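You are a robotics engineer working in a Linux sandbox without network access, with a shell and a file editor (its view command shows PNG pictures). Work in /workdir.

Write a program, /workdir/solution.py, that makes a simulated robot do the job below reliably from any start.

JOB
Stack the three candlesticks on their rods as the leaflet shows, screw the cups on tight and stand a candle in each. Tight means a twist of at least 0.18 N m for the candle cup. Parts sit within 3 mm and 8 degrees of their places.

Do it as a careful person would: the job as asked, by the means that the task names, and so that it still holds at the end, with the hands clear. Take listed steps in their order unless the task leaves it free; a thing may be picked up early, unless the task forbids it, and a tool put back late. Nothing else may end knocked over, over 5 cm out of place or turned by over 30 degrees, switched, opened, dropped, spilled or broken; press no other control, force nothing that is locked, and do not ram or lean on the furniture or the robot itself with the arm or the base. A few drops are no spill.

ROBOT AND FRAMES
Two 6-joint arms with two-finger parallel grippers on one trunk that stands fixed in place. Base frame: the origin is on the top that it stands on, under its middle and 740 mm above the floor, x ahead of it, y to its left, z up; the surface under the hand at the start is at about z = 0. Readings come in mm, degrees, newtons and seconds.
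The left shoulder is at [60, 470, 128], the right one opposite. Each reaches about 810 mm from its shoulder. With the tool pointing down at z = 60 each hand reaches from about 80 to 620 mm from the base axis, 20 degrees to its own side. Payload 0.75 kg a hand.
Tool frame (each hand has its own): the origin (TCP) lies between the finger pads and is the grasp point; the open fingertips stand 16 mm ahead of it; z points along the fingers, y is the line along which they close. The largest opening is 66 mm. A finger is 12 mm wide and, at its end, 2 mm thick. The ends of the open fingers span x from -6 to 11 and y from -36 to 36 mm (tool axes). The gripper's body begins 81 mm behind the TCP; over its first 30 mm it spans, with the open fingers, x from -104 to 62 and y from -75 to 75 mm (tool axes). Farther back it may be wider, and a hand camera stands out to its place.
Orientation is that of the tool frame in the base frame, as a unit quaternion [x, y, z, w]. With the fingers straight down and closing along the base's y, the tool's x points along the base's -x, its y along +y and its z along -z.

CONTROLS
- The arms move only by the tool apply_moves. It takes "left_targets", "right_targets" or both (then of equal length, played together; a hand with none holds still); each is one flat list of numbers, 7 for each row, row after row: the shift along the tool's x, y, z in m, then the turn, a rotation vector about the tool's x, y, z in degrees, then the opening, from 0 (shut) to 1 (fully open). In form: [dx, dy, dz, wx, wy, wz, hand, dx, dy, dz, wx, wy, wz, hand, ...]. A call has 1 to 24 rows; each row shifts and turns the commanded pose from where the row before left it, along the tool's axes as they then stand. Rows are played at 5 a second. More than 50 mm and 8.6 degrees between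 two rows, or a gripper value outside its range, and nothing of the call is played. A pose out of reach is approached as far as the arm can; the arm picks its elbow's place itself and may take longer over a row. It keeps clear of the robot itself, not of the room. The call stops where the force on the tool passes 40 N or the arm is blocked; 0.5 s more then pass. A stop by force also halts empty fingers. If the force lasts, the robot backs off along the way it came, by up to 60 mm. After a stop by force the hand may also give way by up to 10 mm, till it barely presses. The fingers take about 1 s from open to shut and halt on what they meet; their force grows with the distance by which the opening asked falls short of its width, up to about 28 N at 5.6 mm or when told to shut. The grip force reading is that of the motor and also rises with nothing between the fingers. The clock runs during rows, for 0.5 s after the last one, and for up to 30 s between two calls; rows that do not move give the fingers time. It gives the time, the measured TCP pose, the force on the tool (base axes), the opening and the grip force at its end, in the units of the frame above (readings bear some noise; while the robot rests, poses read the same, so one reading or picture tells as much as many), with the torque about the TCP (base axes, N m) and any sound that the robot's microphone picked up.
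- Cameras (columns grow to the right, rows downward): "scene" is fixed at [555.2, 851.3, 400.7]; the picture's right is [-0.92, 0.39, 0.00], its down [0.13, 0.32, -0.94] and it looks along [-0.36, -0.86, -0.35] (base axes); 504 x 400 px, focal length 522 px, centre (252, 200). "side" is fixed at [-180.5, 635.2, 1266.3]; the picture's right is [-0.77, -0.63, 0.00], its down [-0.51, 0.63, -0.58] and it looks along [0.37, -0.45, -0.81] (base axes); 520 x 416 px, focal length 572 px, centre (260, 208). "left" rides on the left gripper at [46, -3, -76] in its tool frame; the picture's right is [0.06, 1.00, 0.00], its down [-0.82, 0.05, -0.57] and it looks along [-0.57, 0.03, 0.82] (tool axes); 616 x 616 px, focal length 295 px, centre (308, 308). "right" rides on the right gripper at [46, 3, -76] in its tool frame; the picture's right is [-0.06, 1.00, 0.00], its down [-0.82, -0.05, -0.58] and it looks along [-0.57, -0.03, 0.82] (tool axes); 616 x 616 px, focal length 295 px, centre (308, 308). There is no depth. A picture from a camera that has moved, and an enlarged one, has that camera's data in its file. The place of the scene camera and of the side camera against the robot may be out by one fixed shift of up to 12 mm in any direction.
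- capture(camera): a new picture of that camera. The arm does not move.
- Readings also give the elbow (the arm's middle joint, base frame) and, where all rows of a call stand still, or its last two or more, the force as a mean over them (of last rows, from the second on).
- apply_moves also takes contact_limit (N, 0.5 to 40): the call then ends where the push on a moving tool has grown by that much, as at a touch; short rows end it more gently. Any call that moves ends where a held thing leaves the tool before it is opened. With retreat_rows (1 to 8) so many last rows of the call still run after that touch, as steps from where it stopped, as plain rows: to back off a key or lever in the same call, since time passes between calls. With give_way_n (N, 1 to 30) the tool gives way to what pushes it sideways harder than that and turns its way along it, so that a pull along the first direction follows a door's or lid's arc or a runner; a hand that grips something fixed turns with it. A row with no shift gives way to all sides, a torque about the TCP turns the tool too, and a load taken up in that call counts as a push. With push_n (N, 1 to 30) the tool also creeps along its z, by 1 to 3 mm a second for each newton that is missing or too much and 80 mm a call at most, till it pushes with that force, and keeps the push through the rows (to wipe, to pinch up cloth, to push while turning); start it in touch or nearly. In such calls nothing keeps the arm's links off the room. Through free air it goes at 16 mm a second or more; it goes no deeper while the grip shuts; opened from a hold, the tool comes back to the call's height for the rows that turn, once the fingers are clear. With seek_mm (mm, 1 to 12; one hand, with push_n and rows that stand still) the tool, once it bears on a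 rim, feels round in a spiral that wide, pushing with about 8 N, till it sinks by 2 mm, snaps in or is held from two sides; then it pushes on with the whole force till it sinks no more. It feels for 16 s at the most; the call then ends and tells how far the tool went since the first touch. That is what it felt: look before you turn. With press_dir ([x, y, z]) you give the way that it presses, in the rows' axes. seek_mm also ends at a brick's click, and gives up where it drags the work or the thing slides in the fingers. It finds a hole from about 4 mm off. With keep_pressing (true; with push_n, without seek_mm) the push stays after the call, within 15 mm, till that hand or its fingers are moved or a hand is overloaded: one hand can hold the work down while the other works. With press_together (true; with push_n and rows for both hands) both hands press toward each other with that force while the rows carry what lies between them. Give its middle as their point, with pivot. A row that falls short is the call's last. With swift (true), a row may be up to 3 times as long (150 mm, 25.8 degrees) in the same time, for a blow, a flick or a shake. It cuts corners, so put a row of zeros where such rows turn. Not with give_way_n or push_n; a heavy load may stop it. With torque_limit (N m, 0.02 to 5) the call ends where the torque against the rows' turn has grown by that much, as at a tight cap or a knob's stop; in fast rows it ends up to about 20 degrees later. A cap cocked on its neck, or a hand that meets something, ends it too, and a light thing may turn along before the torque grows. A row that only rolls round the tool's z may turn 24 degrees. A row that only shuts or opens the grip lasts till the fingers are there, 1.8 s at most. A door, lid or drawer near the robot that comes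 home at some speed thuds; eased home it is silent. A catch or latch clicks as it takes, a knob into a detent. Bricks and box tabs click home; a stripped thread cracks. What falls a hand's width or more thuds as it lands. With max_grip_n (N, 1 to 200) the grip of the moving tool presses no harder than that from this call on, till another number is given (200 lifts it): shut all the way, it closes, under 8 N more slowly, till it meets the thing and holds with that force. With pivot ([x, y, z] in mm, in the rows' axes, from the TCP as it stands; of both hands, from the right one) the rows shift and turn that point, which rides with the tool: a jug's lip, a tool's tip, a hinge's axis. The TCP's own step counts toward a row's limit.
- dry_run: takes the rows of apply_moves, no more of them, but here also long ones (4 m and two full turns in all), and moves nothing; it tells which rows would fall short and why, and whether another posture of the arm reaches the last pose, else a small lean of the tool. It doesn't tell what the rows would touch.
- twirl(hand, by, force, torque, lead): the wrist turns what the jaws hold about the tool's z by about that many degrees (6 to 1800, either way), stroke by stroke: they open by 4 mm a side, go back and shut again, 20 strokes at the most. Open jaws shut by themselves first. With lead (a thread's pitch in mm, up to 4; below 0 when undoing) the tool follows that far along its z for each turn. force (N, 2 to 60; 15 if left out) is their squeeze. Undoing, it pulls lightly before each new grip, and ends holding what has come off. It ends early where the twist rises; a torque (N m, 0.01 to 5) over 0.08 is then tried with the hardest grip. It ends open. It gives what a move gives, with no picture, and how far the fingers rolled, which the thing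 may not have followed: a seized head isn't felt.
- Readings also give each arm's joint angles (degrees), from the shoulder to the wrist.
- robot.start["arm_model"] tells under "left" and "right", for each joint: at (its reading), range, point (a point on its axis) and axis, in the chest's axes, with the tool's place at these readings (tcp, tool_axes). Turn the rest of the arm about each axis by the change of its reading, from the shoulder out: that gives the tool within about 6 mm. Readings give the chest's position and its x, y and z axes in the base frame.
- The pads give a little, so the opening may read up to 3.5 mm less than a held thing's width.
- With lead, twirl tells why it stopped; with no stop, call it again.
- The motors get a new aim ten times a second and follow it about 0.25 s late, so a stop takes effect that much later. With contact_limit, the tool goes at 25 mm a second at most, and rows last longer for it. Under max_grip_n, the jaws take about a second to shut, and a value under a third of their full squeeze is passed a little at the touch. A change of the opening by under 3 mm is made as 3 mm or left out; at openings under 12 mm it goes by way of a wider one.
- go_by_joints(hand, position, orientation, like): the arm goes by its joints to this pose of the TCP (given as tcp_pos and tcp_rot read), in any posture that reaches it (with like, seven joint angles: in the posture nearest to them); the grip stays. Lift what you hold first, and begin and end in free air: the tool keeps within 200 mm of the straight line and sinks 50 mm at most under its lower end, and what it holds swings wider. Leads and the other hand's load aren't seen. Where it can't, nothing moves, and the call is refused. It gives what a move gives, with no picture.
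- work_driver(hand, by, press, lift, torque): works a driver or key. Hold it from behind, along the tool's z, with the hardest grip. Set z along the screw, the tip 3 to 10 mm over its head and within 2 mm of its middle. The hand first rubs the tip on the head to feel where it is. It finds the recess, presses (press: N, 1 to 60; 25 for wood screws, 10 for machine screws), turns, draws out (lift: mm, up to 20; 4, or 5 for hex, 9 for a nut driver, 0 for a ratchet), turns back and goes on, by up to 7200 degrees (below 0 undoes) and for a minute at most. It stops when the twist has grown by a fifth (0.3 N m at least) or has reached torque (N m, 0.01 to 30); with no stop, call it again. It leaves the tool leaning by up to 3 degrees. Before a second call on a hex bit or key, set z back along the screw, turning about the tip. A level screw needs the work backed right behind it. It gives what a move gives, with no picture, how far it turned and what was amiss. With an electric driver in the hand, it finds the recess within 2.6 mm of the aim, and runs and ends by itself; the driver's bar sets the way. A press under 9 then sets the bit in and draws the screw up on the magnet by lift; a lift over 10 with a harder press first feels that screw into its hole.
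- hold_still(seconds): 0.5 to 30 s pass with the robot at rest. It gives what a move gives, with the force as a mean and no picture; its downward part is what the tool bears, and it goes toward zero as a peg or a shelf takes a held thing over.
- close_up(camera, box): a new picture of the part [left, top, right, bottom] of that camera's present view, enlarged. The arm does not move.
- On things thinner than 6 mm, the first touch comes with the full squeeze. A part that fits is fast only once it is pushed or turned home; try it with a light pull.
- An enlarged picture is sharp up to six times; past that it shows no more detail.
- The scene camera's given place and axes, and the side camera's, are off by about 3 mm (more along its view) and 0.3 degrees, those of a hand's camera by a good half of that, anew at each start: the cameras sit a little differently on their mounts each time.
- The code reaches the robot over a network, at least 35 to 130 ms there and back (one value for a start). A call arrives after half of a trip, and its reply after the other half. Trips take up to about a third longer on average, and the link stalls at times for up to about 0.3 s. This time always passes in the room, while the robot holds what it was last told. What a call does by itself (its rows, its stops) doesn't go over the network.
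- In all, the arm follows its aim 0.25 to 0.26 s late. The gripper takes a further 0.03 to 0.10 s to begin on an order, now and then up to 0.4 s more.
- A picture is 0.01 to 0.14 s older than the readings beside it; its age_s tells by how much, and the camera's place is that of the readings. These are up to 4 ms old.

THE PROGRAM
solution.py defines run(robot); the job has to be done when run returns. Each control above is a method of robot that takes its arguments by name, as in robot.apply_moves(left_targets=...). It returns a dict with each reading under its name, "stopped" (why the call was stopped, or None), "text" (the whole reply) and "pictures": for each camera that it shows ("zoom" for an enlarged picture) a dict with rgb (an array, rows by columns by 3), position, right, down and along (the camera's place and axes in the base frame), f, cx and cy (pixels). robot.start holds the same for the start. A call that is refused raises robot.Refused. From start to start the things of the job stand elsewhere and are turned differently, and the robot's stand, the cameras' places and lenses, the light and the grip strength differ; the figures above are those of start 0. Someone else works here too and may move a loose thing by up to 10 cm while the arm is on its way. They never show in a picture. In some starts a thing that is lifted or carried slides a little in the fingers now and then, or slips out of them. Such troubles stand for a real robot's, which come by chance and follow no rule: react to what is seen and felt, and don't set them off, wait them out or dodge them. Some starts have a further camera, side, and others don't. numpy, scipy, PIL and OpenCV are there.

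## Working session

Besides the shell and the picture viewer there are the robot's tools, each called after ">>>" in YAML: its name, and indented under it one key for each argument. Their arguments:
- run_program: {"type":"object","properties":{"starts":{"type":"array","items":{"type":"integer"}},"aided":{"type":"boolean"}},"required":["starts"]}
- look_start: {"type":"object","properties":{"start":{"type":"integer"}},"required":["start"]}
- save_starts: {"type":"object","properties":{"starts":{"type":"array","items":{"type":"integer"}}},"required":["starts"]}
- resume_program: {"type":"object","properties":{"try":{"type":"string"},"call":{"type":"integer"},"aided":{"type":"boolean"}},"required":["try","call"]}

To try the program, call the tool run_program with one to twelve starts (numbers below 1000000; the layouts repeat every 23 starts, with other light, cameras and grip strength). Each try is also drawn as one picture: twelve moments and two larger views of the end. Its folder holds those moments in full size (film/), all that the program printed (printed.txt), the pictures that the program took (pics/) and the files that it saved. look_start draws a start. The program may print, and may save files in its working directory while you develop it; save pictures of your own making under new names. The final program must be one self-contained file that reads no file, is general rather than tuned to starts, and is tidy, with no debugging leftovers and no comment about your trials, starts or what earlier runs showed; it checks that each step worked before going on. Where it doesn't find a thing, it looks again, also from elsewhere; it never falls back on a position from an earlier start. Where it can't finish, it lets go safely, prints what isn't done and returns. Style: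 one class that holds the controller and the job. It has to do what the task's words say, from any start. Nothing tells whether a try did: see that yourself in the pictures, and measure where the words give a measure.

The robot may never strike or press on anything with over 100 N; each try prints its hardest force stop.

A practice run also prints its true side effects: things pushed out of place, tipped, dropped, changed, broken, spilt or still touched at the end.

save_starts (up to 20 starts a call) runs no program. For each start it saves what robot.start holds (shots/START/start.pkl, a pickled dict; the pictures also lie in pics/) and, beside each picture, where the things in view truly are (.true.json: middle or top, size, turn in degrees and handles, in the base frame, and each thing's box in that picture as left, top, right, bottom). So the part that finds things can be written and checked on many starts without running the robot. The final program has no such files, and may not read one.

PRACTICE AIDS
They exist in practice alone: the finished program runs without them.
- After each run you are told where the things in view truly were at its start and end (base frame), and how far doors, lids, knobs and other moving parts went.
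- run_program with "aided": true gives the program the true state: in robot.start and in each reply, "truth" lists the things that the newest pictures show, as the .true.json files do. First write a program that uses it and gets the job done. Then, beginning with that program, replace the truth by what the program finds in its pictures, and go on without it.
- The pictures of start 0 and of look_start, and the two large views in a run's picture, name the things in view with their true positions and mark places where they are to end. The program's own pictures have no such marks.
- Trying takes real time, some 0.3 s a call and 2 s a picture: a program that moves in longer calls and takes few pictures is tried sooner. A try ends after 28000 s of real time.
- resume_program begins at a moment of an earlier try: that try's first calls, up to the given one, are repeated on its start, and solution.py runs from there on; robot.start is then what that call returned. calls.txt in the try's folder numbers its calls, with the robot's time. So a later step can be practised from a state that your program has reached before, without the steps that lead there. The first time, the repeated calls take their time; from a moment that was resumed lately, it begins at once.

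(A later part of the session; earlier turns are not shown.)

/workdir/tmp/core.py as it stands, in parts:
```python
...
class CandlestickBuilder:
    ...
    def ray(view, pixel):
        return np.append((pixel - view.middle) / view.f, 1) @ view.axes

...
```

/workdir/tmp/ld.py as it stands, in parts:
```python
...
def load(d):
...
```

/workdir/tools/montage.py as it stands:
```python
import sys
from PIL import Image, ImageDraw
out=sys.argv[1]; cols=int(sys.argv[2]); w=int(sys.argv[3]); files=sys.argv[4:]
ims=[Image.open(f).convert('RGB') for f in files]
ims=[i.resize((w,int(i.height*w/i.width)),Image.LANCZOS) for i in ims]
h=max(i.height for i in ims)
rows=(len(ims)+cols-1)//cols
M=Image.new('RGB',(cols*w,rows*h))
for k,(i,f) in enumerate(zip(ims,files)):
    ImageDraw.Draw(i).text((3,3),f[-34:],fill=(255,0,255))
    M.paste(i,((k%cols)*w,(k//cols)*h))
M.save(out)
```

```bash
cd /workdir; P=runs/051_start313/pics; python3 tools/montage.py tmp/m.png 5 300 $(for n in 683 689 691 692 704 706 707 708 710 711 712 715 716 717 720 723 725 726 729 730; do ls $P/${n}_*.png; done); cat $P/704_*.json; sed -n 1,327p src/30_vision.py
```

```text
    # ---- Pictures ------------------------------------------------------------------------

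    def view_of(self, hand, picture):
        """A picture of a hand camera, with the joint readings at which it was taken."""
        return self.register(Record(hand=hand, q=self.joints(hand), rgb=picture["rgb"],
                                    f=picture["f"], middle=np.r_[picture["cx"], picture["cy"]]))

    def capture(self, hand):
        return self.view_of(hand, self.robot.capture(camera=hand)["pictures"][hand])

    def enlarge(self, hand, centre, reach):
        """An enlarged picture of all within `reach` of a point; None if that is out of view."""
        lens = self.view_of(hand, self.arms[hand].lens)
        size = lens.rgb.shape[0]
        middle = self.project(lens, centre)
        if self.depth(lens, centre) < 40 or middle.min() < 0 or middle.max() > size:
            return None
        rim = self.project(lens, centre + reach * ring(12) @ frame(centre - lens.eye).T)
        side = int(np.clip(np.ptp(rim, axis=0).max(), size / 6 + 1, size))
        corner = np.clip((rim.min(0) + rim.max(0) - side) / 2, 0, size - side).astype(int)
        reply = self.robot.close_up(camera=hand, box=[*corner.tolist(), *(corner + side).tolist()])
        return self.view_of(hand, reply["pictures"]["zoom"])

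    def register(self, view):
        """Gives the view its camera's true place, as far as the calibration knows it."""
        arm = self.arms[view.hand]
        view.tcp, view.tool = self.pose(view.hand, view.q)
        view.eye = view.tcp + view.tool @ (arm.eye + arm.eye_shift)
        view.axes = arm.gaze @ view.tool.T
        return view

    @staticmethod
    def project(view, points):
        seen = (points - view.eye) @ view.axes.T
        return seen[..., :2] / np.maximum(seen[..., 2:], 1e-3) * view.f + view.middle

    @staticmethod
    def ray(view, pixel):
        return np.append((pixel - view.middle) / view.f, 1) @ view.axes

    @staticmethod
    def depth(view, points):
        return (points - view.eye) @ view.axes[2]

    def cut_out(self, view, centre, reach, grain):
        """The picture within `reach` of a point, with pixels no finer than `grain` mm."""
        corners = self.project(view, centre + reach * cone(UP, 180, 40))
        size = np.array(view.rgb.shape[1::-1])
        low = np.clip(corners.min(0) - 4, 0, size - 16).astype(int)
        high = np.clip(corners.max(0) + 4, low + 16, size).astype(int)
        rgb = view.rgb[low[1]:high[1], low[0]:high[0]]
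        scale = min(1.0, max(self.depth(view, centre) / view.f / grain, 0.1))
        rgb = cv2.resize(rgb, None, fx=scale, fy=scale, interpolation=cv2.INTER_AREA)
        return Record(**{**vars(view), "rgb": rgb, "f": view.f * scale,
                         "middle": (view.middle - low) * scale})

    def tint(self, view):
        """Brightness, warmth and redness of each pixel against the mat."""
        r, g, b = cv2.split(np.log(cv2.blur(view.rgb.astype(np.float32), (3, 3)) + 8))
        tint = np.dstack([(r + g + b) / 3, r - b, r - g - 0.45 * (r - b)])
        return tint - self.arms[view.hand].mat_colour.astype(np.float32)

    @staticmethod
    def likeness(tint, kind):
        dark, bright, warm, warm_spread, red, red_spread = COLOUR[kind]
        off = ((tint[..., 1] - warm) / warm_spread) ** 2 + ((tint[..., 2] - red) / red_spread) ** 2
        return np.exp(-off / 2) * ((tint[..., 0] > dark) & (tint[..., 0] < bright))

    def flatten(self, view, image, height, farthest=520):
        """An image laid onto the plan view at some height, and the cells that it covers."""
        points = np.dstack([self.cells, np.full(PLAN_SHAPE, height)])
        pixels = (self.project(view, points) - 0.5).astype(np.float32)
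        free = cv2.remap(np.uint8(~self.arms[view.hand].fingers), pixels, None, cv2.INTER_NEAREST)
        covered = (free > 0) & (np.linalg.norm(points - view.eye, axis=-1) < farthest)
        return cv2.remap(image.astype(np.float32), pixels, None, cv2.INTER_LINEAR), covered

    # ---- Fitting a part's outline to a picture -------------------------------------------

    def outline(self, view, kind, centre, axis, gap=2.0):
        """A part's outline: offsets from its centre, pixels and their normals."""
        sight = view.eye - centre
        axes = frame(axis, sight)
        distance = 1.25 ** round(np.log(np.linalg.norm(sight)) / np.log(1.25))
        polar = 3 * round(angle_between(sight, axis) / 3)
        points, tangents, length = contour(kind, polar, distance)
        taken = np.searchsorted(length, np.arange(gap / 2, length[-1], gap))
        points, tangents = points[taken] @ axes.T, tangents[taken] @ axes.T
        pixels = self.project(view, centre + points)
        ahead = unit(self.project(view, centre + points + tangents * 0.1) - pixels)
        return points, pixels, ahead[:, ::-1] * [1, -1]

    @staticmethod
    def edges(view, blur):
        """Edge strength times the cosine and the sine of twice the edge's direction."""
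        light = cv2.GaussianBlur(np.log(view.rgb.astype(np.float32) + 25), (0, 0), blur)
        gx, gy = cv2.Scharr(light, -1, 1, 0) / 32, cv2.Scharr(light, -1, 0, 1) / 32
        cosine, sine = (gx * gx - gy * gy).mean(2), (2 * gx * gy).mean(2)
        power = np.hypot(cosine, sine) + 1e-12
        around = cv2.blur(np.sqrt(power), (7, 7))
        ridge = np.maximum(np.sqrt(power) - 0.8 * around, 0)
        weight = ridge / (ridge + max(0.006, np.median(around)) + 0.5 * around) / power
        return cosine * weight, sine * weight

    def soft_edges(self, view):
        return [np.pad(cv2.GaussianBlur(m, (0, 0), 1), MARGIN) for m in self.edges(view, 0.8)]

    @staticmethod
    def doubled(normals):
        x, y = np.moveaxis(normals, -1, 0)
        return x * x - y * y, 2 * x * y

    def sweep(self, edges, pixels, normals, reach):
        """The best score of an outline shifted by up to `reach` pixels, and that shift."""
        at = np.floor(pixels).astype(int) - reach + MARGIN
        inside = ((at >= 0) & (at < np.array(edges[0].shape[::-1]) - 2 * reach)).all(1)
        size = (2 * reach + 1,) * 2
        scores = sum(np.tensordot(weight[inside].astype(np.float32),
                                  sliding_window_view(m, size)[at[inside, 1], at[inside, 0]], 1)
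                     for m, weight in zip(edges, self.doubled(normals)))
        row, column = np.unravel_index(scores.argmax(), size)
        return scores[row, column] / len(pixels), np.array([column, row]) - reach

    def refine(self, view, edges, kind, centre, axis, spreads, upright=False):
        """Moves and turns an outline onto the edges."""
        size, half = np.linalg.norm(SECTION[kind], axis=1).max(), 30
        for spread in spreads:
            points, pixels, normals = self.outline(view, kind, centre, axis)
            scale = spread * view.f / self.depth(view, centre)
            step = max(0.35, scale / 10)
            across = pixels[:, None] + normals[:, None] * np.arange(-half, half + 1)[:, None] * step
            across = (across - 0.5).astype(np.float32)
            profiles = sum(cv2.remap(m, across, None, cv2.INTER_LINEAR) * weight[:, None]
                           for m, weight in zip(edges, self.doubled(normals)))
            sight = centre - view.eye
            shifts = np.array([*frame(sight).T[:2], sight / RADIUS[kind]])
            tilts = frame(axis).T[:2] / size * (not upright)
            moves = [*shifts, cross(tilts[0], points), cross(tilts[1], points)]
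            slopes = np.array([((self.project(view, centre + points + m * 0.01) - pixels)
                                * normals).sum(1) for m in moves]) * 100 / step
            values, vectors = np.linalg.eigh(slopes @ slopes.T / len(points))
            whiten = (vectors / np.sqrt(values + values.max() * 0.03)).T
            rows, best = np.arange(len(points)), np.zeros(5)

            def score(trials, table):
                whole, rest = np.divmod(np.clip(trials @ slopes + half, 0, 2 * half - 1e-3), 1)
                whole = whole.astype(int)
                return table[rows, whole] * (1 - rest) + table[rows, whole + 1] * rest

            for width in np.geomspace(scale / step * 0.35, 0.15, 8):
                trials = best + self.random.normal(size=(100, 5)) @ whiten * width
                table = gaussian_filter1d(profiles, max(width * 1.2, 0.7), axis=1)
                best = trials[np.argsort(-score(trials, table).mean(1))[:10]].mean(0)
            centre = centre + best[:3] @ shifts
            axis = unit(axis + cross(best[3:] @ tilts, axis))
        scores, ends = score(best, profiles), abs(points @ axis) > 0.8 * HALF[kind]
        return Record(kind=kind, centre=centre, axis=axis, score=scores.mean(),
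                      evidence=(scores - 0.15).sum(), ends=scores @ ends / max(ends.sum(), 1))

    def bore_axis(self, view, edges, kind, centre, near):
        """A bead's axis, near one of those given, that puts its bore best onto the edges."""
        axes = cone(view.eye - centre, 90, 3)
        axes = axes[abs(axes @ np.transpose(near)).max(1) > 0.94, None]
        first = unit(cross(axes, np.array([1, 0.01, 0.02])))
        outward = first * ring(24)[:, :1] + cross(axes, first) * ring(24)[:, 1:2]
        mouth = centre + axes * (HALF[kind] - 0.5) + outward * 4.8
        pixels = self.project(view, mouth)
        ahead = unit(self.project(view, mouth + cross(axes, outward) * 0.1) - pixels)
        at = (pixels + MARGIN - 0.5).astype(np.float32)
        scores = sum(cv2.remap(m, at, None, cv2.INTER_LINEAR) * weight
                     for m, weight in zip(edges, self.doubled(ahead)))
        return axes[scores.sum(1).argmin(), 0]

    def match(self, view, kind, guess, axes, reach, scales, upright=False):
        """The pose near a guess, and about one of the axes, whose outline fits the picture best."""
        extent = np.linalg.norm(SECTION[kind], axis=1).max() * 1.15 + reach
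        coarse = self.cut_out(view, guess, extent, 0.3 if kind == "rod" else 0.7)
        edges, depth = self.soft_edges(coarse), self.depth(view, guess)
        reach = min(int(reach * coarse.f / depth) + 1, MARGIN - 10)
        trials = []
        for scale, axis in product(scales, axes):
            centre = view.eye + (guess - view.eye) * scale
            _, pixels, normals = self.outline(coarse, kind, centre, axis, 3.5)
            score, shift = self.sweep(edges, pixels, normals, reach)
            ray = self.ray(coarse, self.project(coarse, centre) + shift)
            trials.append((score * np.sqrt(len(pixels)), view.eye + ray * depth * scale, axis))
        trials.sort(key=lambda trial: -trial[0])
        if kind in BEADS:
            score, centre, _ = trials[0]
            trials.insert(0, (score, centre, self.bore_axis(coarse, edges, kind, centre, axes)))
        fine = self.cut_out(view, trials[0][1], extent, 0.08 if kind == "rod" else 0.15)
        edges = self.edges(fine, 1.0 if depth / fine.f < 0.5 else 0.8)
        first = 0.6 if kind == "rod" else 1.2
        fit = max((self.refine(fine, edges, kind, *trial[1:], (first,), upright)
                   for trial in trials[:5]), key=lambda fit: fit.evidence)
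        spreads = first * 0.7, first * 0.35
        fit = self.refine(fine, edges, kind, fit.centre, fit.axis, spreads, upright)
        fit.colour = self.colour_match(coarse, kind, fit.centre, fit.axis)
        return fit

    def locate(self, view, kind, guess, axes, reach, scales=(0.95, 1, 1.05), upright=False):
        """Fits a part's pose to a picture; a lying candle is tried both ways round if need be."""
        fit = self.match(view, kind, guess, axes, reach, scales, upright)
        if kind == "candle" and abs(fit.axis[2]) < 0.5 and (axes @ fit.axis).min() < -0.8:
            level, scales = unit(fit.axis * [1, 1, 0]), (0.93, 0.965, 1, 1.035, 1.07)
            fits = [self.match(view, kind, fit.centre, [level * side], 16, scales)
                    for side in (1, -1)]
            fit = max([fit, *fits], key=lambda fit: fit.score + fit.ends)
            # The ends count for much, since any pale strip shows the two long sides.
            fit.score = min(fit.score, 2 * fit.ends - 0.3 + 40 / view.f)
        if kind in REVERSIBLE and fit.axis[2] < 0:
            fit.axis = -fit.axis
        fit.view, fit.seen = view, view.axes @ (fit.centre - view.eye)
        fit.seen_axis = view.axes @ fit.axis
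        return fit

    def inspect(self, hand, kind, guess, axes, reach, least=0.19, colour=0.0, **options):
        """Takes an enlarged picture of a part and fits its pose; None if it is not there."""
        view = self.enlarge(hand, guess, np.linalg.norm(SECTION[kind], axis=1).max() + reach)
        fit = view and self.locate(view, kind, guess, axes, reach, **options)
        return fit if fit and fit.score > least and fit.colour >= colour else None

    def colour_match(self, view, kind, centre, axis):
        """How well the colours within an outline suit the kind of part, from 0 to 1."""
        mask = np.zeros(view.rgb.shape[:2], np.uint8)
        pixels = self.outline(view, kind, centre, axis, 4.0)[1]
        cv2.fillConvexPoly(mask, cv2.convexHull(np.clip(pixels, -999, 1999).astype(np.int32)), 1)
        if kind not in COLOUR or not mask.any():
            return 1.0
        return float(self.likeness(self.tint(view)[mask > 0], kind).mean())

    # ---- Finding parts in a wide picture -------------------------------------------------

    def patches(self, view, likeness, radius, height):
        """Places where a patch of about that radius stands out in a likeness map."""
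        plan, covered = self.flatten(view, likeness, height)
        plan = plan * covered
        inner, outer = (round(radius * k / PLAN_CELL) | 1 for k in (1.5, 3.6))
        contrast = cv2.blur(plan, (inner, inner)) - cv2.blur(plan, (outer, outer))
        contrast = cv2.GaussianBlur(contrast, (0, 0), 1.5)
        peaks = (contrast > 0.17) & (contrast == cv2.dilate(contrast, np.ones((outer, outer))))
        return [np.append(cell, height) for cell in self.cells[peaks & covered]]

    def round_shapes(self, view, height):
        """Places where the edges show a ball of a large bead's size."""
        edges, found = self.soft_edges(view), []
        covered = self.flatten(view, view.rgb[..., 0], height)[1]
        near = cv2.dilate(np.uint8(covered), np.ones((21, 21)))[::24, ::24] > 0
        for cell in self.cells[::24, ::24][near]:
            centre = np.append(cell, height)
            depth = max(self.depth(view, centre), 60)
            outline = self.outline(view, "ball", centre, view.eye - centre, 3.0)
            score, shift = self.sweep(edges, *outline[1:], min(int(36 * view.f / depth), 60))
            ray = self.ray(view, self.project(view, centre) + shift)
            point = view.eye + ray * (height - view.eye[2]) / min(ray[2], -0.1)
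            if score > 0.11 and all(np.linalg.norm(point - other) > 10 for other in found):
                found.append(point)
        return found

    @staticmethod
    def postures(kind):
        """The axes about which a loose part of this kind can rest."""
        if kind == "candle":
            return np.vstack([cone(UP, 30, 8), ring(45)])
        if kind in BEADS:
            return cone(UP, 90, 25)
        axes = [cone(UP, 30, 13)]
        if kind not in REVERSIBLE:
            axes.append(-UP)
        if kind in ("cup", "spool"):
            axes.append(ring(18) if kind == "cup" else ring(9, 180))
        return np.vstack(axes)

    def guesses(self, view, kind, tint, level):
        """Where a part may rest at about a level: a centre, axes to try and how far to search."""
        likeness, axes = self.likeness(tint, kind), self.postures(kind)
        if kind == "candle":
            return ([(tip - UP * 34, axes[axes[:, 2] > 0.5], 22)
                     for tip in self.patches(view, likeness, 10, level + 72)]
                    + [(middle, axes[axes[:, 2] < 0.5], 32)
                       for middle in self.patches(view, likeness, 16, level + 4)])
        if kind == "large bead":
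            smooth = cv2.blur(likeness, (15, 15))
            pixels = [(p, np.clip(self.project(view, p), 0, len(smooth) - 1).astype(int))
                      for p in self.round_shapes(view, level + 13)]
            return [(p, axes, 6) for p, (column, row) in pixels if smooth[row, column] > 0.35]
        places = self.patches(view, likeness, RADIUS[kind], level - 2 + HALF[kind])
        return [(place, axes, 10) for place in places]

    def in_sight(self, view, fit):
        """The share of a part's outline that is in the picture and clear of the fingers."""
        fingers = self.arms[view.hand].fingers
        pixels = self.outline(view, fit.kind, fit.centre, fit.axis, 4.0)[1]
        inside = ((pixels > 0) & (pixels < fingers.shape[::-1])).all(1)
        column, row = pixels[inside].astype(int).T
        return (~fingers[row, column]).sum() / len(pixels)

    @staticmethod
    def distinct(fits):
        """Of the fits that lie on one line of sight, the best."""
        kept = []
        for fit in sorted(fits, key=lambda fit: -fit.evidence * fit.colour ** 0.5):
            if all(np.linalg.norm(cross(unit(fit.seen), other.seen)) > 16 for other in kept):
                kept.append(fit)
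        return kept

    def spot(self, view, kinds, wanted=lambda point: True, levels=(MAT_TOP,)):
        """The parts of these kinds in the wide picture just taken, each confirmed enlarged."""
        tint, rough, sure = self.tint(view), [], []
        for kind, level in product(kinds, levels):
            for guess, axes, reach in self.guesses(view, kind, tint, level):
                if 70 < guess[0] < 600 and abs(guess[1]) < 650 and wanted(guess):
                    fit = self.locate(view, kind, guess, axes, reach, (0.95, 1.03))
                    if (fit.score > 0.235 and fit.colour > 0.2 and self.in_sight(view, fit) > 0.8
                            and np.linalg.norm(fit.seen) < 480):
                        rough.append(fit)
        for fit in self.distinct(rough):
            close = self.enlarge(view.hand, fit.centre, HALF[fit.kind] + RADIUS[fit.kind] + 8)
            if close is None:
                continue
            rivals = [other for other in rough if other.evidence > 0.6 * fit.evidence
                      and np.linalg.norm(cross(unit(fit.seen), other.seen)) < 16]
            for rival in {other.kind: other for other in rivals + [fit]}.values():
                axes = np.vstack([rival.axis, self.postures(rival.kind)])
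                sure.append(self.locate(close, rival.kind, rival.centre, axes, 8, (0.97, 1.02)))
            close.rgb = None
        return self.distinct([fit for fit in sure if fit.score > 0.22 and fit.colour > 0.2])ls: cannot access 'runs/051_start313/pics/683_*.png': No such file or directory
ls: cannot access 'runs/051_start313/pics/691_*.png': No such file or directory
ls: cannot access 'runs/051_start313/pics/692_*.png': No such file or directory
ls: cannot access 'runs/051_start313/pics/704_*.png': No such file or directory
ls: cannot access 'runs/051_start313/pics/706_*.png': No such file or directory
ls: cannot access 'runs/051_start313/pics/708_*.png': No such file or directory
ls: cannot access 'runs/051_start313/pics/710_*.png': No such file or directory
ls: cannot access 'runs/051_start313/pics/711_*.png': No such file or directory
ls: cannot access 'runs/051_start313/pics/712_*.png': No such file or directory
ls: cannot access 'runs/051_start313/pics/715_*.png': No such file or directory
ls: cannot access 'runs/051_start313/pics/717_*.png': No such file or directory
ls: cannot access 'runs/051_start313/pics/720_*.png': No such file or directory
ls: cannot access 'runs/051_start313/pics/723_*.png': No such file or directory
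ls: cannot access 'runs/051_start313/pics/725_*.png': No such file or directory
ls: cannot access 'runs/051_start313/pics/726_*.png': No such file or directory
ls: cannot access 'runs/051_start313/pics/729_*.png': No such file or directory
ls: cannot access 'runs/051_start313/pics/730_*.png': No such file or directory
cat: 'runs/051_start313/pics/704_*.json': No such file or directory
```

View /workdir/tmp/m.png

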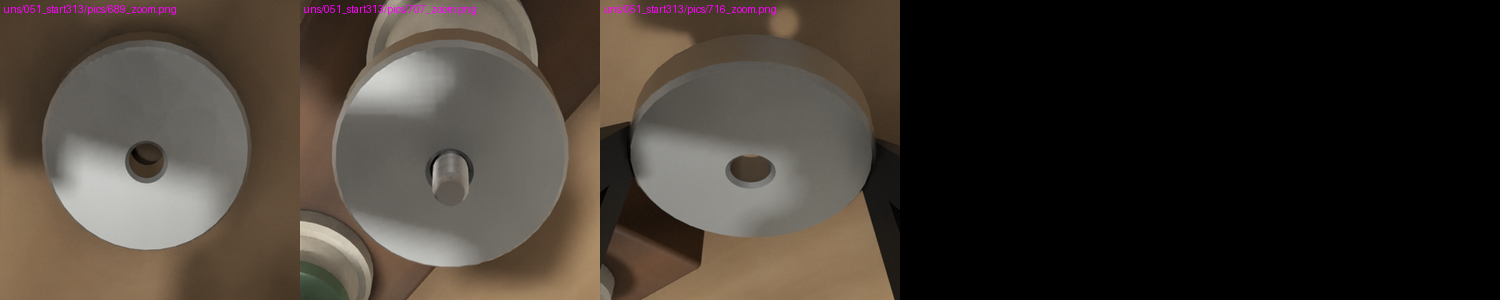

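```bash
cd /workdir; cat > tools/pics.py <<'E'
import sys,glob,os,re,subprocess
def table(run):
    calls=[l.split() for l in open(f'runs/{run}/calls.txt')]
    calls=[(int(c[0]),float(c[1])) for c in calls if c[3] in('close_up','capture')]
    fs=sorted([f for f in glob.glob(f'runs/{run}/pics/*.png') if not os.path.basename(f).startswith('000')],key=lambda f:int(os.path.basename(f).split('_')[0]))
    return calls,fs
if __name__=='__main__':
    run,a,b,cols,w=sys.argv[1],*map(int,sys.argv[2:6])
    calls,fs=table(run); print(len(calls),len(fs))
    sel=[(c,f) for c,f in zip(calls,fs) if a<=c[0]<=b]
    print([(c[0],os.path.basename(f)[:-4]) for c,f in sel])
    subprocess.run(['python3','tools/montage.py','tmp/m.png',str(cols),str(w)]+[f for _,f in sel])
E
python3 tools/pics.py 051_start313 683 730 6 250
```

```text
1366 1366
[(683, '734_zoom'), (689, '740_zoom'), (691, '743_zoom'), (692, '744_zoom'), (704, '756_zoom'), (706, '758_zoom'), (707, '759_zoom'), (708, '760_zoom'), (710, '762_zoom'), (711, '763_zoom'), (712, '764_zoom'), (715, '767_zoom'), (716, '768_zoom'), (717, '769_zoom'), (720, '772_zoom'), (723, '776_zoom'), (725, '778_zoom'), (726, '779_zoom'), (729, '782_zoom'), (730, '783_zoom')]
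```

View /workdir/tmp/m.png

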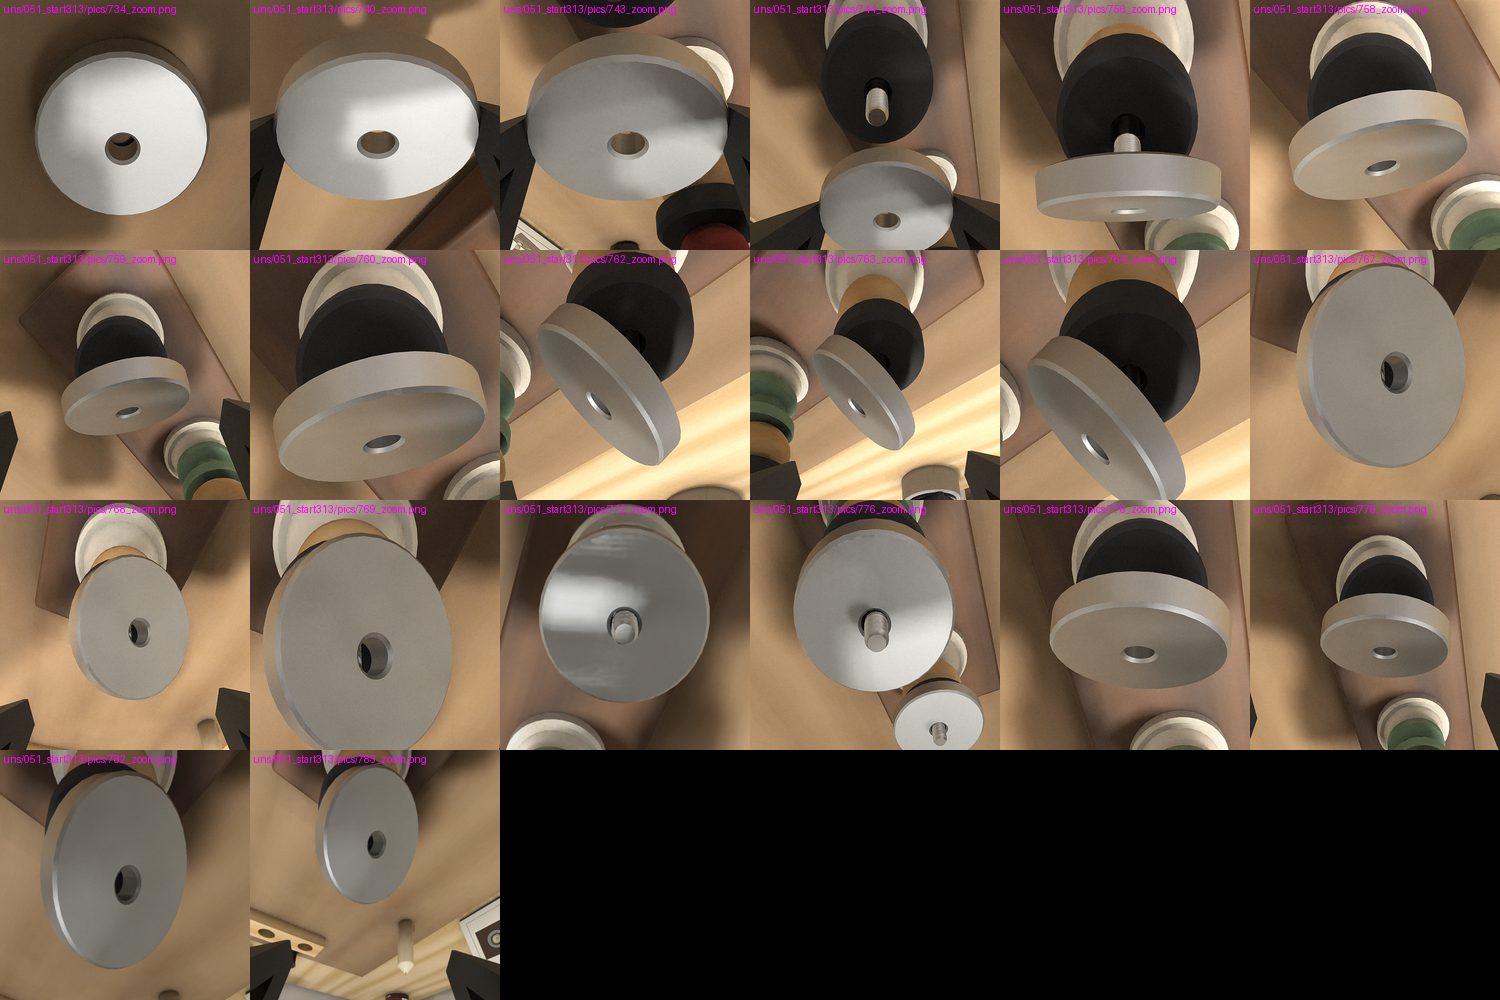

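```bash
cd /workdir; export OMP_NUM_THREADS=1; cp -r src tmp/src_ctx11a; cat tmp/q1.py; cat exp/dev.py; cat src/45_map.py | sed -n 75,132p; ls runs/049_start291/ck_* | tr '\n' ' '; grep -n "MOVE candle\|pick .* candle\|set_down" runs/049_start291/log.txt | tail -14
```

```text
import sys,pickle; sys.path.insert(0,'/workdir/tmp')
from core import *
np.set_printoptions(precision=1,suppress=True,linewidth=200)
def ck(p):
    B=CandlestickBuilder.__new__(CandlestickBuilder); n,d=pickle.load(open(p,'rb')); B.__dict__.update(d); B.barred=lambda g,w:False; return B
if __name__=='__main__':
  for n in (469,484,1360):
    B=ck('runs/032_start112/ck_%d.pkl'%n)
    a=B.arms['right']; print(n,np.degrees(a.aim),[x for x in B.links('right',a.aim)[:3]])
  print(np.array(B.fixtures)); print(B.mat)
def rebase(B):
    B.fixtures=[f for f in B.fixtures if f[3]!=105]+[prism(s+[7,0,0],22,size=(204,85),yaw=y) for s in SHOULDER.values() for y in np.radians([0,45,90,135])]
import pickle,time,os,json,traceback
np.set_printoptions(precision=1,suppress=True,linewidth=220)
VERBOSE=0
class Proxy:
    def __init__(s,robot): s.r=robot; s.n=0; s.start=robot.start; s.Refused=robot.Refused; s.log=None
    def __getattr__(s,name):
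        f=getattr(s.r,name)
        def call(**k):
            s.n+=1
            try: r=f(**k)
            except s.Refused as e: s.log('REFUSED',name,str(e)[:200]); raise
            if name=='dry_run': return r
            if 'out of reach' in r['text']: s.log('SHORT',[l for l in r['text'].splitlines() if 'out of reach' in l][0][40:200])
            if r.get('stopped'): s.log('STOP',name,r['stopped'].split('; the comm')[0][:200])
            for l in r['text'].splitlines():
                if name in('apply_moves','go_by_joints') and not l.startswith(('left_','right_','chest','clock','stopped')) and 'out of reach' not in l and 'allow a turn' not in l and 'so far' not in l: s.log('TEXT',l[:150])
            return r
        return call
def harness(robot,ck=None):
    cv2.setNumThreads(1)
    P=Proxy(robot); F=open('log.txt','w',buffering=1); tiles=[]; t0=time.time()
    def log(*a):
        F.write('%d '%P.n+' '.join('%.2f'%x if isinstance(x,(float,np.floating)) else str(x) for x in a)+'\n')
    P.log=log
    if ck:
        B=CandlestickBuilder.__new__(CandlestickBuilder); P.n,d=pickle.load(open(ck,'rb')); B.lost=[]; B.rods_known=True; B.chosen=[]; B.shunned=[]; B.__dict__.update(d); B.robot=P; B.state=robot.start; [vars(x).setdefault('loose',False) for r in B.rods for x in r.stack]
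    else: B=CandlestickBuilder(P)
    B.log=log
    def wrap(name,before=None,after=None):
        f=getattr(B,name,None)
        if f is None: return
        def g(*a,**k):
            if before: before(*a,**k)
            try: r=f(*a,**k)
            except RuntimeError as e:
                if not getattr(e,'told',0): e.told=1; log('SETBACK',name,e)
                raise
            if after: after(r,*a,**k)
            return r
        setattr(B,name,g)
    last={}
    wrap('locate',after=lambda r,*a,**k:last.update(fit=r))
    def insp(r,hand,kind,guess,*a,**k):
        s=last.pop('fit',None)
        if s is None: return log('  inspect',kind,'out of view')
        log('  inspect',kind,'OK' if r else 'REJECTED','sc',s.score,'col',s.colour,'at',s.centre,'d',s.centre-guess,'tilt %.1f'%angle_between(s.axis,UP))
        v=s.view; size=220; px=B.outline(v,s.kind,s.centre,s.axis,2 if kind=='rod' else 3)[1]; u=(px.min(0)+px.max(0))/2; k=size/2/max(np.abs(px-u).max()*1.3,16)
        im=cv2.resize(cv2.warpAffine(v.rgb,np.array([[2*k,0,size-2*k*(u[0]-.5)-.5],[0,2*k,size-2*k*(u[1]-.5)-.5]]),(2*size,2*size)),(size,size),interpolation=cv2.INTER_AREA)
        for p in (px-u)*k+size/2-.5: cv2.circle(im,tuple(int(x*16) for x in p),10,(0,80,255) if r else (255,0,0),-1,cv2.LINE_AA,4)
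        cv2.putText(im,'%d %s %.2f'%(P.n,kind,s.score),(2,12),0,.45,(255,0,255),1,cv2.LINE_AA); os.makedirs('tiles',exist_ok=True); cv2.imwrite('tiles/%04d.jpg'%P.n,im[:,:,::-1])
    wrap('inspect',before=lambda *a,**k:last.pop('fit',0),after=insp)
    def save(*a,**k):
        d={k:v for k,v in vars(B).items() if not callable(v) and k not in('robot','state','groups')}; d['groups']=[]
        pickle.dump((P.n,d),open('ck_%d.pkl'%P.n,'wb'))
    wrap('move_one',before=lambda kind,rods:(save(),log('MOVE',kind,'t=%.0f real=%.0f cpu=%.0f'%(B.state['clock'],time.time()-t0,time.process_time()))))
    wrap('pick',before=lambda h,p,t:log('pick',h,p.kind,p.centre,p.axis,'tilt',t),after=lambda r,h,p,t:log('  gap',B.finger_gap(h)))
    def ml(r,h):
        l=B.arms[h].load; log('  load',l.centre,'t %.1f y %.1f'%(np.degrees(np.arctan2(-l.axis[0],-l.axis[2])),np.degrees(l.axis[1])))
    wrap('measure_load',after=ml)
    wrap('set_down',before=lambda h,c,a:log('set_down',h,c,a))
    wrap('line_up',after=lambda r,h,rod:log('  lined',r[0],'off',B.load_centre(h)-r[0]))
    wrap('lower',after=lambda r,h,s,d,R,**k:log('  lower',d,'sunk',r,'off',B.load_centre(h)-s,'F',np.array(B.state[h+'_force'])))
    wrap('search',before=lambda kinds,near=None,**k:[q for q in kinds if B.missing(q)>0] and log('search',[q for q in kinds if B.missing(q)>0],near))
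    wrap('adopt',after=lambda r,s:log('  adopt',r.kind,r.centre,r.axis,getattr(s,'support',''),[round(float(x.score),2) for x in getattr(s,'sightings',[])] or getattr(s,'score','')))
    wrap('measure_rods',after=lambda r:log('rods',[x.tip for x in B.rods]))
    wrap('plan_drag',after=lambda r,o:(save(),log('DRAG',r[0] and r[0].tip,r[1],r[2][:,:2].ravel())))
    wrap('find_rods',after=lambda r:log('rods',[x.tip for x in B.rods]))
    for n in('lose','find_rods','move_one','put_aside','draw_plank','put_on','screw_on','check_seat','look_again','recover','go','survey','tighten'): wrap(n)
    wrap('screw_on_again',before=lambda r:log('AGAIN',r.tip))
    def mp(r,views):
        st=np.full((len(views),*PLAN_SHAPE,3),255,np.uint8); n=0
        for l,v in zip(st,views):
            im,c=B.flatten(v,v.rgb,20); l[c]=im[c]; n=n+c
        st.sort(0); B.planim=np.take_along_axis(st,(n//2)[None,...,None],0)[0].copy()
    def drawmap(*a):
        im=B.__dict__.pop('planim')
        for pr in [*B.obstacles(),B.mat]:
            pr=pr.copy(); pr[2]=999; im[abs(distances(np.dstack([B.cells,0*B.cells[...,0]]),pr)[...,0])<1.3]=(0,0,255)
        cv2.imwrite('map.png',im.transpose(1,0,2)[::-1,::-1,::-1])
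    wrap('map_table',after=mp); wrap('survey',after=drawmap)
    def ln(r,h,p,R=None,*a,**k):
        if VERBOSE: log('     line miss',B.tool(h)[0]-p,'trim',B.arms[h].trim,B.arms[h].heading.astype(int),'F',np.array(B.state[h+'_force']))
    wrap('line',after=ln)
    wrap('twist',before=lambda h,*a,**k:last.update(p0=B.tool(h)[0]),after=lambda r,h,a,sp,**k:log('  twist to %.0f'%np.degrees(B.joints(h)[5]),k.get('torque_limit',''),'T',B.state[h+'_wrist_torque'][2],'gap',B.finger_gap(h),'moved',B.tool(h)[0]-last.get('p0',0)))
    def gm(r,h,goal):
        m=B.tool(h)[0]-B.pose(h,goal)[0]
        if np.linalg.norm(m)>9: log('  GOMISS',m)
    wrap('go',after=gm)
    def cm(r,h,p,R,hs,*a,**k):
        m=B.tool(h)[0]-p-B.way_out(h,p,R)*hs[-1]
        if np.linalg.norm(m)>4 and not a: log('  CLOSEMISS',m)
    wrap('close_in',after=cm)
    B.save=save
    return B
                 for top, radius in ((85, 68), (165, 55))]
        bases += [prism(shoulder + [7, 0, 0], 22, size=(204, 85), yaw=yaw)
                  for shoulder in SHOULDER.values() for yaw in np.radians([0, 45, 90, 135])]
        post = [prism((0, 0), 50, 60), prism((0, 0), 900, 32)]
        wall = prism(self.mat[:2] + rightward * (MAT_SIZE[0] / 2 + WALL_GAP + 200),
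                     2000, size=(400, 2000), yaw=self.mat[6])
        self.fixtures = [leaflet, rack, wall, *others, *bases, *post]

    def floor(self, point):
        """The height of the mat or the table under a point."""
        return MAT_TOP if distances(point * [1, 1, 0], self.mat)[0] < 0 else 0.0

    def bulk(self, part):
        """A loose part as an obstacle."""
        kind, (x, y, z) = part.kind, part.axis
        wick = 6 * z if kind == "candle" else 0
        top = part.centre[2] + self.resting_height(kind, -part.axis) + wick
        length = max(2 * HALF[kind] * np.hypot(x, y) - RADIUS[kind], 0)
        return prism(part.centre, top, RADIUS[kind], (length, 0), np.arctan2(y, x))

    @staticmethod
    def plank_under(tips):
        along = tips[2] - tips[0]
        return prism(tips[1], PLANK_TOP, size=PLANK_SIZE, yaw=np.arctan2(along[1], along[0]))

    def move_rod(self, rod, point):
        rod.tip = np.append(point[:2], rod.tip[2])
        self.plank = self.plank_under([rod.tip for rod in self.rods])

    def obstacles(self, *spared):
        """All that stands on the table, the plank first, but for the spared parts and rods."""
        prisms = [self.plank.copy(), *self.fixtures]
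        prisms += [self.bulk(part) for part in self.parts if not any(part is s for s in spared)]
        for rod in self.rods:
            if any(rod is s for s in spared):
                prisms[0][2] -= 16
                continue
            prisms.append(prism(rod.tip, rod.tip[2], 4))
            for part in rod.stack:
                centre = self.on_axis(rod, part.height)
                prisms.append(self.bulk(Record(kind=part.kind, centre=centre, axis=UP)))
        return np.array(prisms)

    @staticmethod
    def on_axis(rod, height):
        return np.append(rod.tip[:2], height)

    @staticmethod
    def stack_top(rod):
        return max((part.height + HALF[part.kind] for part in rod.stack), default=PLANK_TOP)

    def plausible(self, part):
        """Whether a part that was seen rests on something, and is none that is already known."""
        lowest = part.centre[2] - self.resting_height(part.kind, part.axis)
        supports = np.array([self.plank, self.fixtures[1]])
        below = distances(part.centre * [1, 1, 0], supports) < 10
        return (-7 < lowest < supports[below, 2].max(initial=MAT_TOP) + 7
                and distances(part.centre, self.obstacles()[1:]).min() > 6)
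runs/049_start291/ck_1085.pkl runs/049_start291/ck_1112.pkl runs/049_start291/ck_1138.pkl runs/049_start291/ck_1160.pkl runs/049_start291/ck_1189.pkl runs/049_start291/ck_1214.pkl runs/049_start291/ck_1232.pkl runs/049_start291/ck_1257.pkl runs/049_start291/ck_298.pkl runs/049_start291/ck_319.pkl runs/049_start291/ck_346.pkl runs/049_start291/ck_352.pkl runs/049_start291/ck_375.pkl runs/049_start291/ck_400.pkl runs/049_start291/ck_424.pkl runs/049_start291/ck_457.pkl runs/049_start291/ck_486.pkl runs/049_start291/ck_519.pkl runs/049_start291/ck_542.pkl runs/049_start291/ck_562.pkl runs/049_start291/ck_583.pkl runs/049_start291/ck_679.pkl runs/049_start291/ck_718.pkl runs/049_start291/ck_739.pkl runs/049_start291/ck_759.pkl runs/049_start291/ck_779.pkl runs/049_start291/ck_878.pkl runs/049_start291/ck_972.pkl runs/049_start291/ck_988.pkl 362:1129 set_down right [ 310. -120.   20.] [1. 0. 0.]
367:1138 MOVE candle t=1592 real=4136 cpu=119
368:1142 pick right candle [ 309.9 -119.9   19.1] [1. 0. 0.] tilt 50
373:1151 set_down right [410. -70.  49.] [0. 0. 1.]
378:1160 MOVE candle t=1625 real=4189 cpu=120
379:1164 pick right candle [410.2 -71.8  49.5] [0. 0. 1.] tilt 40
390:1189 MOVE candle t=1658 real=4261 cpu=120
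391:1196 pick right candle [ 247.1 -522.9   10. ] [-0. -1.  0.] tilt -90
396:1206 set_down right [ 230. -140.   20.] [ 0.7 -0.7  0. ]
401:1214 MOVE candle t=1688 real=4303 cpu=124
402:1214 pick right candle [ 228.1 -141.6   19.4] [ 0.7 -0.7  0. ] tilt 50
407:1223 set_down right [ 340. -110.   49.] [0. 0. 1.]
412:1232 MOVE candle t=1722 real=4362 cpu=125
413:1232 pick right candle [ 338.8 -109.3   49.2] [0. 0. 1.] tilt 30
```

```bash
cd /workdir; awk '$2>1480 && $2<1800' runs/051_start314/calls.txt | grep -v dry_run | tr '\n' ';' | sed 's/apply_moves/m/g; s/close_up/Z/g; s/ s / /g' | cut -c1-300; echo; python3 tools/pics.py 051_start314 1075 1215 8 190
```

```text
1042 1482.7 m;1043 1487.3 m;1044 1488.1 m;1045 1489.3 m;1046 1493.5 m;1047 1493.6 Z;1048 1495.0 m;1049 1496.4 m;1050 1497.8 m;1051 1499.2 m;1052 1501.4 m;1053 1508.0 m;1054 1513.4 m;1055 1518.0 m;1056 1518.8 m;1057 1520.6 m;1058 1524.8 m;1059 1524.8 Z;1060 1526.3 m;1061 1527.7 m;1062 1529.1 m;1063 1

733 733
[(1088, '1151_zoom'), (1090, '1153_zoom'), (1092, '1155_zoom'), (1095, '1158_zoom'), (1101, '1164_zoom'), (1107, '1170_zoom'), (1109, '1172_zoom'), (1110, '1173_zoom'), (1118, '1181_zoom'), (1128, '1191_zoom'), (1134, '1197_zoom'), (1137, '1201_zoom'), (1143, '1207_zoom'), (1152, '1216_zoom'), (1155, '1219_zoom'), (1161, '1225_zoom'), (1163, '1227_zoom'), (1169, '1233_zoom'), (1172, '1236_zoom'), (1178, '1242_zoom'), (1180, '1244_zoom'), (1186, '1250_zoom'), (1188, '1252_zoom'), (1194, '1258_zoom'), (1197, '1262_zoom'), (1203, '1268_zoom'), (1205, '1270_zoom'), (1211, '1276_zoom'), (1213, '1278_zoom')]
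```

View /workdir/tmp/m.png

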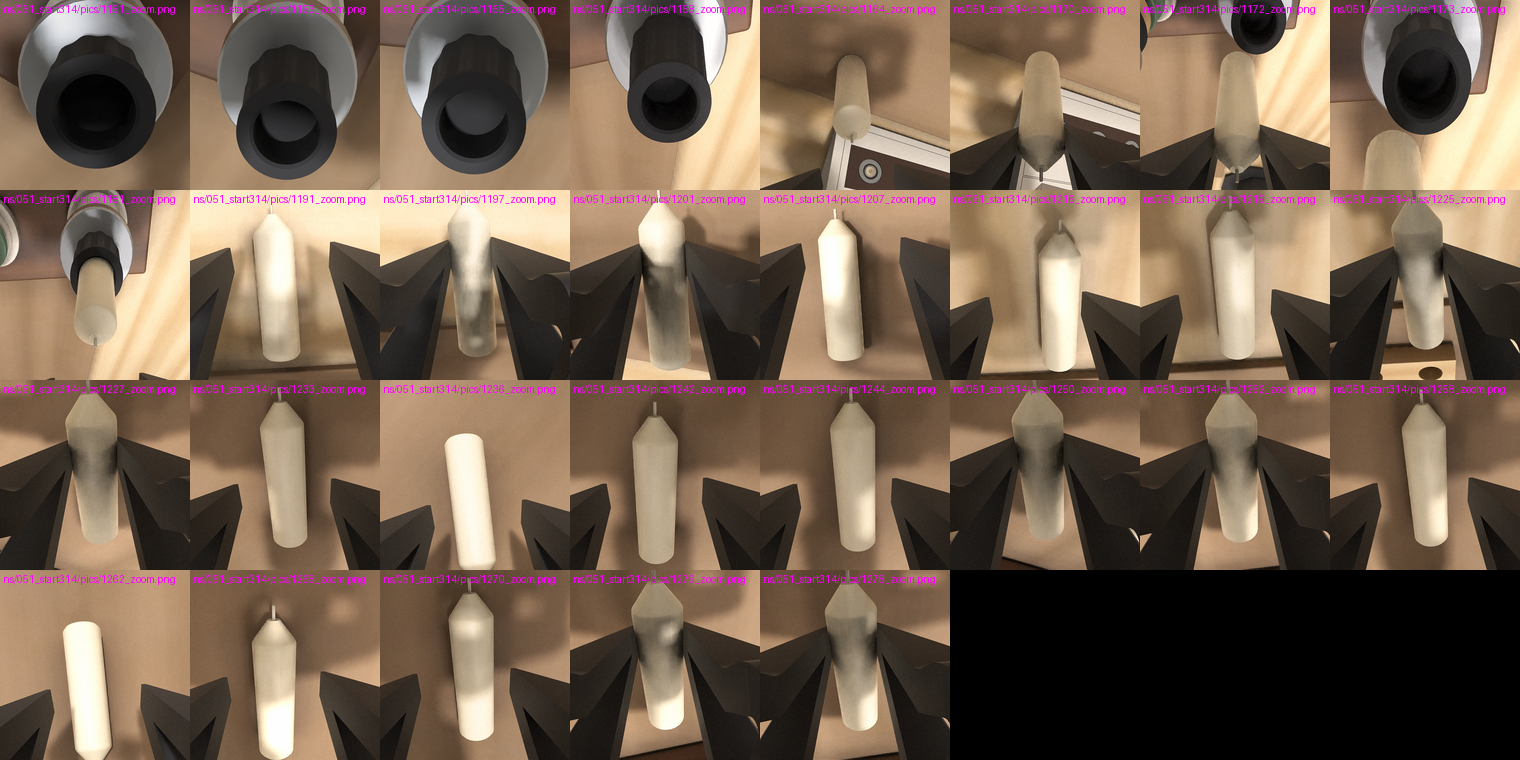

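```bash
cd /workdir; export OMP_NUM_THREADS=1; cat > tmp/w1.py <<'E'
import sys,json,numpy as np; sys.path.insert(0,'tools'); from pics import table
np.set_printoptions(precision=0,suppress=True)
calls,fs=table(sys.argv[1])
for c,f in zip(calls,fs):
    if int(sys.argv[2])<=c[0]<=int(sys.argv[3]):
        j=json.load(open(f[:-4]+'.json')); p=np.array(j['position']); a=np.array(j['along']); r=np.array(j['right']); d=np.array(j['down'])
        from PIL import Image
        w,h=Image.open(f).size; ray=a+r*(w/2-j['cx'])/j['f']+d*(h/2-j['cy'])/j['f']
        print(c,f.split('/')[-1][:-4],p,'hits z20',(p+ray*(20-p[2])/ray[2])[:2], 'z49',(p+ray*(49-p[2])/ray[2])[:2])
E
python3 tmp/w1.py 051_start314 1128 1420 | cut -c1-120 | head -70; python3 tools/pics.py 051_start314 1215 1420 10 150 >/dev/null
```

```text
(1128, 1625.9) 1191_zoom [ 104. -146.  160.] hits z20 [ 118. -148.] z49 [ 115. -148.]
(1134, 1633.6) 1197_zoom [ 102. -153.  157.] hits z20 [ 131. -155.] z49 [ 125. -154.]
(1137, 1641.8) 1201_zoom [ 258. -182.  149.] hits z20 [ 240. -143.] z49 [ 244. -152.]
(1143, 1650.0) 1207_zoom [ 260. -190.  169.] hits z20 [ 244. -148.] z49 [ 247. -156.]
(1152, 1659.0) 1216_zoom [ 259. -586.  146.] hits z20 [ 255. -537.] z49 [ 256. -548.]
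(1155, 1660.6) 1219_zoom [ 249. -576.  146.] hits z20 [ 246. -527.] z49 [ 247. -539.]
(1161, 1668.3) 1225_zoom [ 248. -578.  146.] hits z20 [ 247. -493.] z49 [ 247. -512.]
(1163, 1672.2) 1227_zoom [ 420. -200.  134.] hits z20 [ 371. -139.] z49 [ 384. -154.]
(1169, 1680.4) 1233_zoom [ 416. -201.  154.] hits z20 [ 384. -156.] z49 [ 391. -165.]
(1172, 1689.0) 1236_zoom [ 392. -166.  167.] hits z20 [ 368. -137.] z49 [ 373. -143.]
(1178, 1701.2) 1242_zoom [ 429. -195.  151.] hits z20 [ 387. -165.] z49 [ 396. -172.]
(1180, 1702.8) 1244_zoom [ 426. -190.  155.] hits z20 [ 385. -157.] z49 [ 394. -164.]
(1186, 1710.3) 1250_zoom [ 425. -191.  151.] hits z20 [ 358. -131.] z49 [ 373. -145.]
(1188, 1713.4) 1252_zoom [ 371. -214.  132.] hits z20 [ 381. -134.] z49 [ 378. -155.]
(1194, 1721.6) 1258_zoom [ 367. -217.  151.] hits z20 [ 377. -159.] z49 [ 375. -172.]
(1197, 1730.2) 1262_zoom [ 377. -171.  168.] hits z20 [ 380. -136.] z49 [ 379. -143.]
(1203, 1742.4) 1268_zoom [ 380. -221.  149.] hits z20 [ 371. -172.] z49 [ 373. -183.]
(1205, 1744.0) 1270_zoom [ 382. -213.  152.] hits z20 [ 375. -159.] z49 [ 377. -171.]
(1211, 1751.7) 1276_zoom [ 380. -213.  150.] hits z20 [ 376. -122.] z49 [ 377. -142.]
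(1213, 1753.3) 1278_zoom [ 375. -215.  129.] hits z20 [ 380. -133.] z49 [ 379. -155.]
(1219, 1761.4) 1284_zoom [ 371. -218.  150.] hits z20 [ 377. -159.] z49 [ 375. -172.]
(1221, 1765.1) 1286_zoom [ 381. -257.  106.] hits z20 [ 389. -163.] z49 [ 386. -195.]
(1227, 1772.7) 1292_zoom [ 379. -260.  104.] hits z20 [389. -49.] z49 [ 385. -121.]
(1230, 1779.4) 1295_zoom [373. -88. 190.] hits z20 [303. -67.] z49 [315. -70.]
(1236, 1787.4) 1301_zoom [372. -87. 211.] hits z20 [318. -71.] z49 [326. -74.]
(1239, 1794.9) 1304_zoom [ 394. -146.  147.] hits z20 [285.  -3.] z49 [310. -36.]
(1240, 1795.1) 1305_zoom [ 394. -146.  147.] hits z20 [233.  69.] z49 [270.  19.]
(1242, 1798.3) 1307_zoom [ 331. -161.  156.] hits z20 [336.  37.] z49 [335.  -5.]
(1248, 1806.0) 1313_zoom [ 329. -159.  152.] hits z20 [333.   6.] z49 [333. -30.]
(1250, 1809.0) 1315_zoom [374. -13. 269.] hits z20 [394. 296.] z49 [392. 260.]
(1251, 1809.2) 1316_zoom [374. -13. 269.] hits z20 [440. 220.] z49 [433. 193.]
(1262, 1823.8) 1328_zoom [390. -23. 286.] hits z20 [421. 310.] z49 [418. 273.]
(1271, 1839.6) 1337_left [129. 275. 354.] hits z20 [337. 362.] z49 [319. 354.]
(1273, 1843.5) 1339_left [234. 274. 344.] hits z20 [517. 248.] z49 [491. 251.]
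(1275, 1845.7) 1341_left [318. 221. 337.] hits z20 [658. 213.] z49 [627. 214.]
(1277, 1848.8) 1343_left [319. 432. 323.] hits z20 [600. 388.] z49 [573. 392.]
(1279, 1850.8) 1345_left [224. 443. 315.] hits z20 [416. 413.] z49 [397. 415.]
(1280, 1852.8) 1346_zoom [223. 443. 314.] hits z20 [310. 652.] z49 [301. 631.]
(1281, 1853.1) 1347_zoom [223. 443. 314.] hits z20 [602. 171.] z49 [565. 198.]
(1282, 1853.3) 1348_zoom [223. 443. 314.] hits z20 [278. 621.] z49 [273. 604.]
(1284, 1856.8) 1350_left [259. 340. 317.] hits z20 [326. 110.] z49 [319. 133.]
(1286, 1861.3) 1352_left [280. 173. 306.] hits z20 [ 398. -123.] z49 [386. -93.]
(1287, 1863.1) 1353_zoom [280. 172. 306.] hits z20 [ 524. -127.] z49 [499. -97.]
(1289, 1866.7) 1355_left [192.  87. 322.] hits z20 [394. 100.] z49 [375.  99.]
(1290, 1869.0) 1356_zoom [192.  86. 322.] hits z20 [ 229. -108.] z49 [225. -89.]
(1291, 1869.3) 1357_zoom [192.  86. 322.] hits z20 [199. -69.] z49 [199. -54.]
(1293, 1871.5) 1359_left [321. 138. 343.] hits z20 [614.  62.] z49 [588.  69.]
(1295, 1877.0) 1361_left [341. 164. 306.] hits z20 [292. 409.] z49 [297. 384.]
(1296, 1878.4) 1362_zoom [341. 164. 306.] hits z20 [154. 255.] z49 [173. 246.]
(1299, 1888.2) 1365_left [354. 266. 321.] hits z20 [163. 158.] z49 [181. 169.]
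(1300, 1890.6) 1366_zoom [354. 266. 321.] hits z20 [156. 227.] z49 [175. 230.]
(1303, 1898.9) 1369_left [314. 419. 313.] hits z20 [440. 571.] z49 [428. 556.]
(1306, 1904.6) 1372_right [ 122. -271.  379.] hits z20 [ 370. -321.] z49 [ 350. -317.]
(1307, 1907.6) 1373_zoom [ 122. -271.  379.] hits z20 [ 232. -135.] z49 [ 223. -146.]
(1309, 1909.9) 1375_right [ 243. -254.  342.] hits z20 [ 539. -308.] z49 [ 512. -303.]
(1311, 1912.4) 1377_right [ 327. -197.  336.] hits z20 [ 656. -364.] z49 [ 626. -349.]
(1313, 1915.2) 1379_right [ 335. -416.  319.] hits z20 [ 632. -373.] z49 [ 603. -377.]
(1315, 1917.4) 1382_right [ 202. -443.  310.] hits z20 [ 403. -407.] z49 [ 383. -411.]
(1316, 1919.5) 1383_zoom [ 202. -443.  309.] hits z20 [ 191. -373.] z49 [ 192. -380.]
(1318, 1923.4) 1385_right [ 278. -330.  314.] hits z20 [298. -81.] z49 [ 296. -105.]
(1319, 1926.8) 1386_zoom [ 278. -330.  315.] hits z20 [ 236. -137.] z49 [ 241. -156.]
(1320, 1927.0) 1387_zoom [ 278. -330.  315.] hits z20 [ 542. -199.] z49 [ 516. -212.]
(1321, 1927.3) 1388_zoom [ 278. -330.  315.] hits z20 [ 154. -223.] z49 [ 167. -233.]
(1323, 1930.2) 1390_right [ 248. -170.  304.] hits z20 [496.  66.] z49 [471.  42.]
(1324, 1931.7) 1391_zoom [ 248. -170.  304.] hits z20 [ 540. -176.] z49 [ 510. -175.]
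(1325, 1932.0) 1392_zoom [ 248. -170.  304.] hits z20 [612.  57.] z49 [575.  34.]
(1327, 1934.6) 1394_right [ 210. -133.  320.] hits z20 [414. -86.] z49 [394. -90.]
(1328, 1936.6) 1395_zoom [ 210. -133.  320.] hits z20 [ 234. -143.] z49 [ 231. -142.]
(1329, 1936.9) 1396_zoom [ 210. -133.  320.] hits z20 [ 538. -196.] z49 [ 507. -190.]
(1330, 1937.2) 1397_zoom [ 210. -133.  320.] hits z20 [616.  56.] z49 [576.  38.]
```

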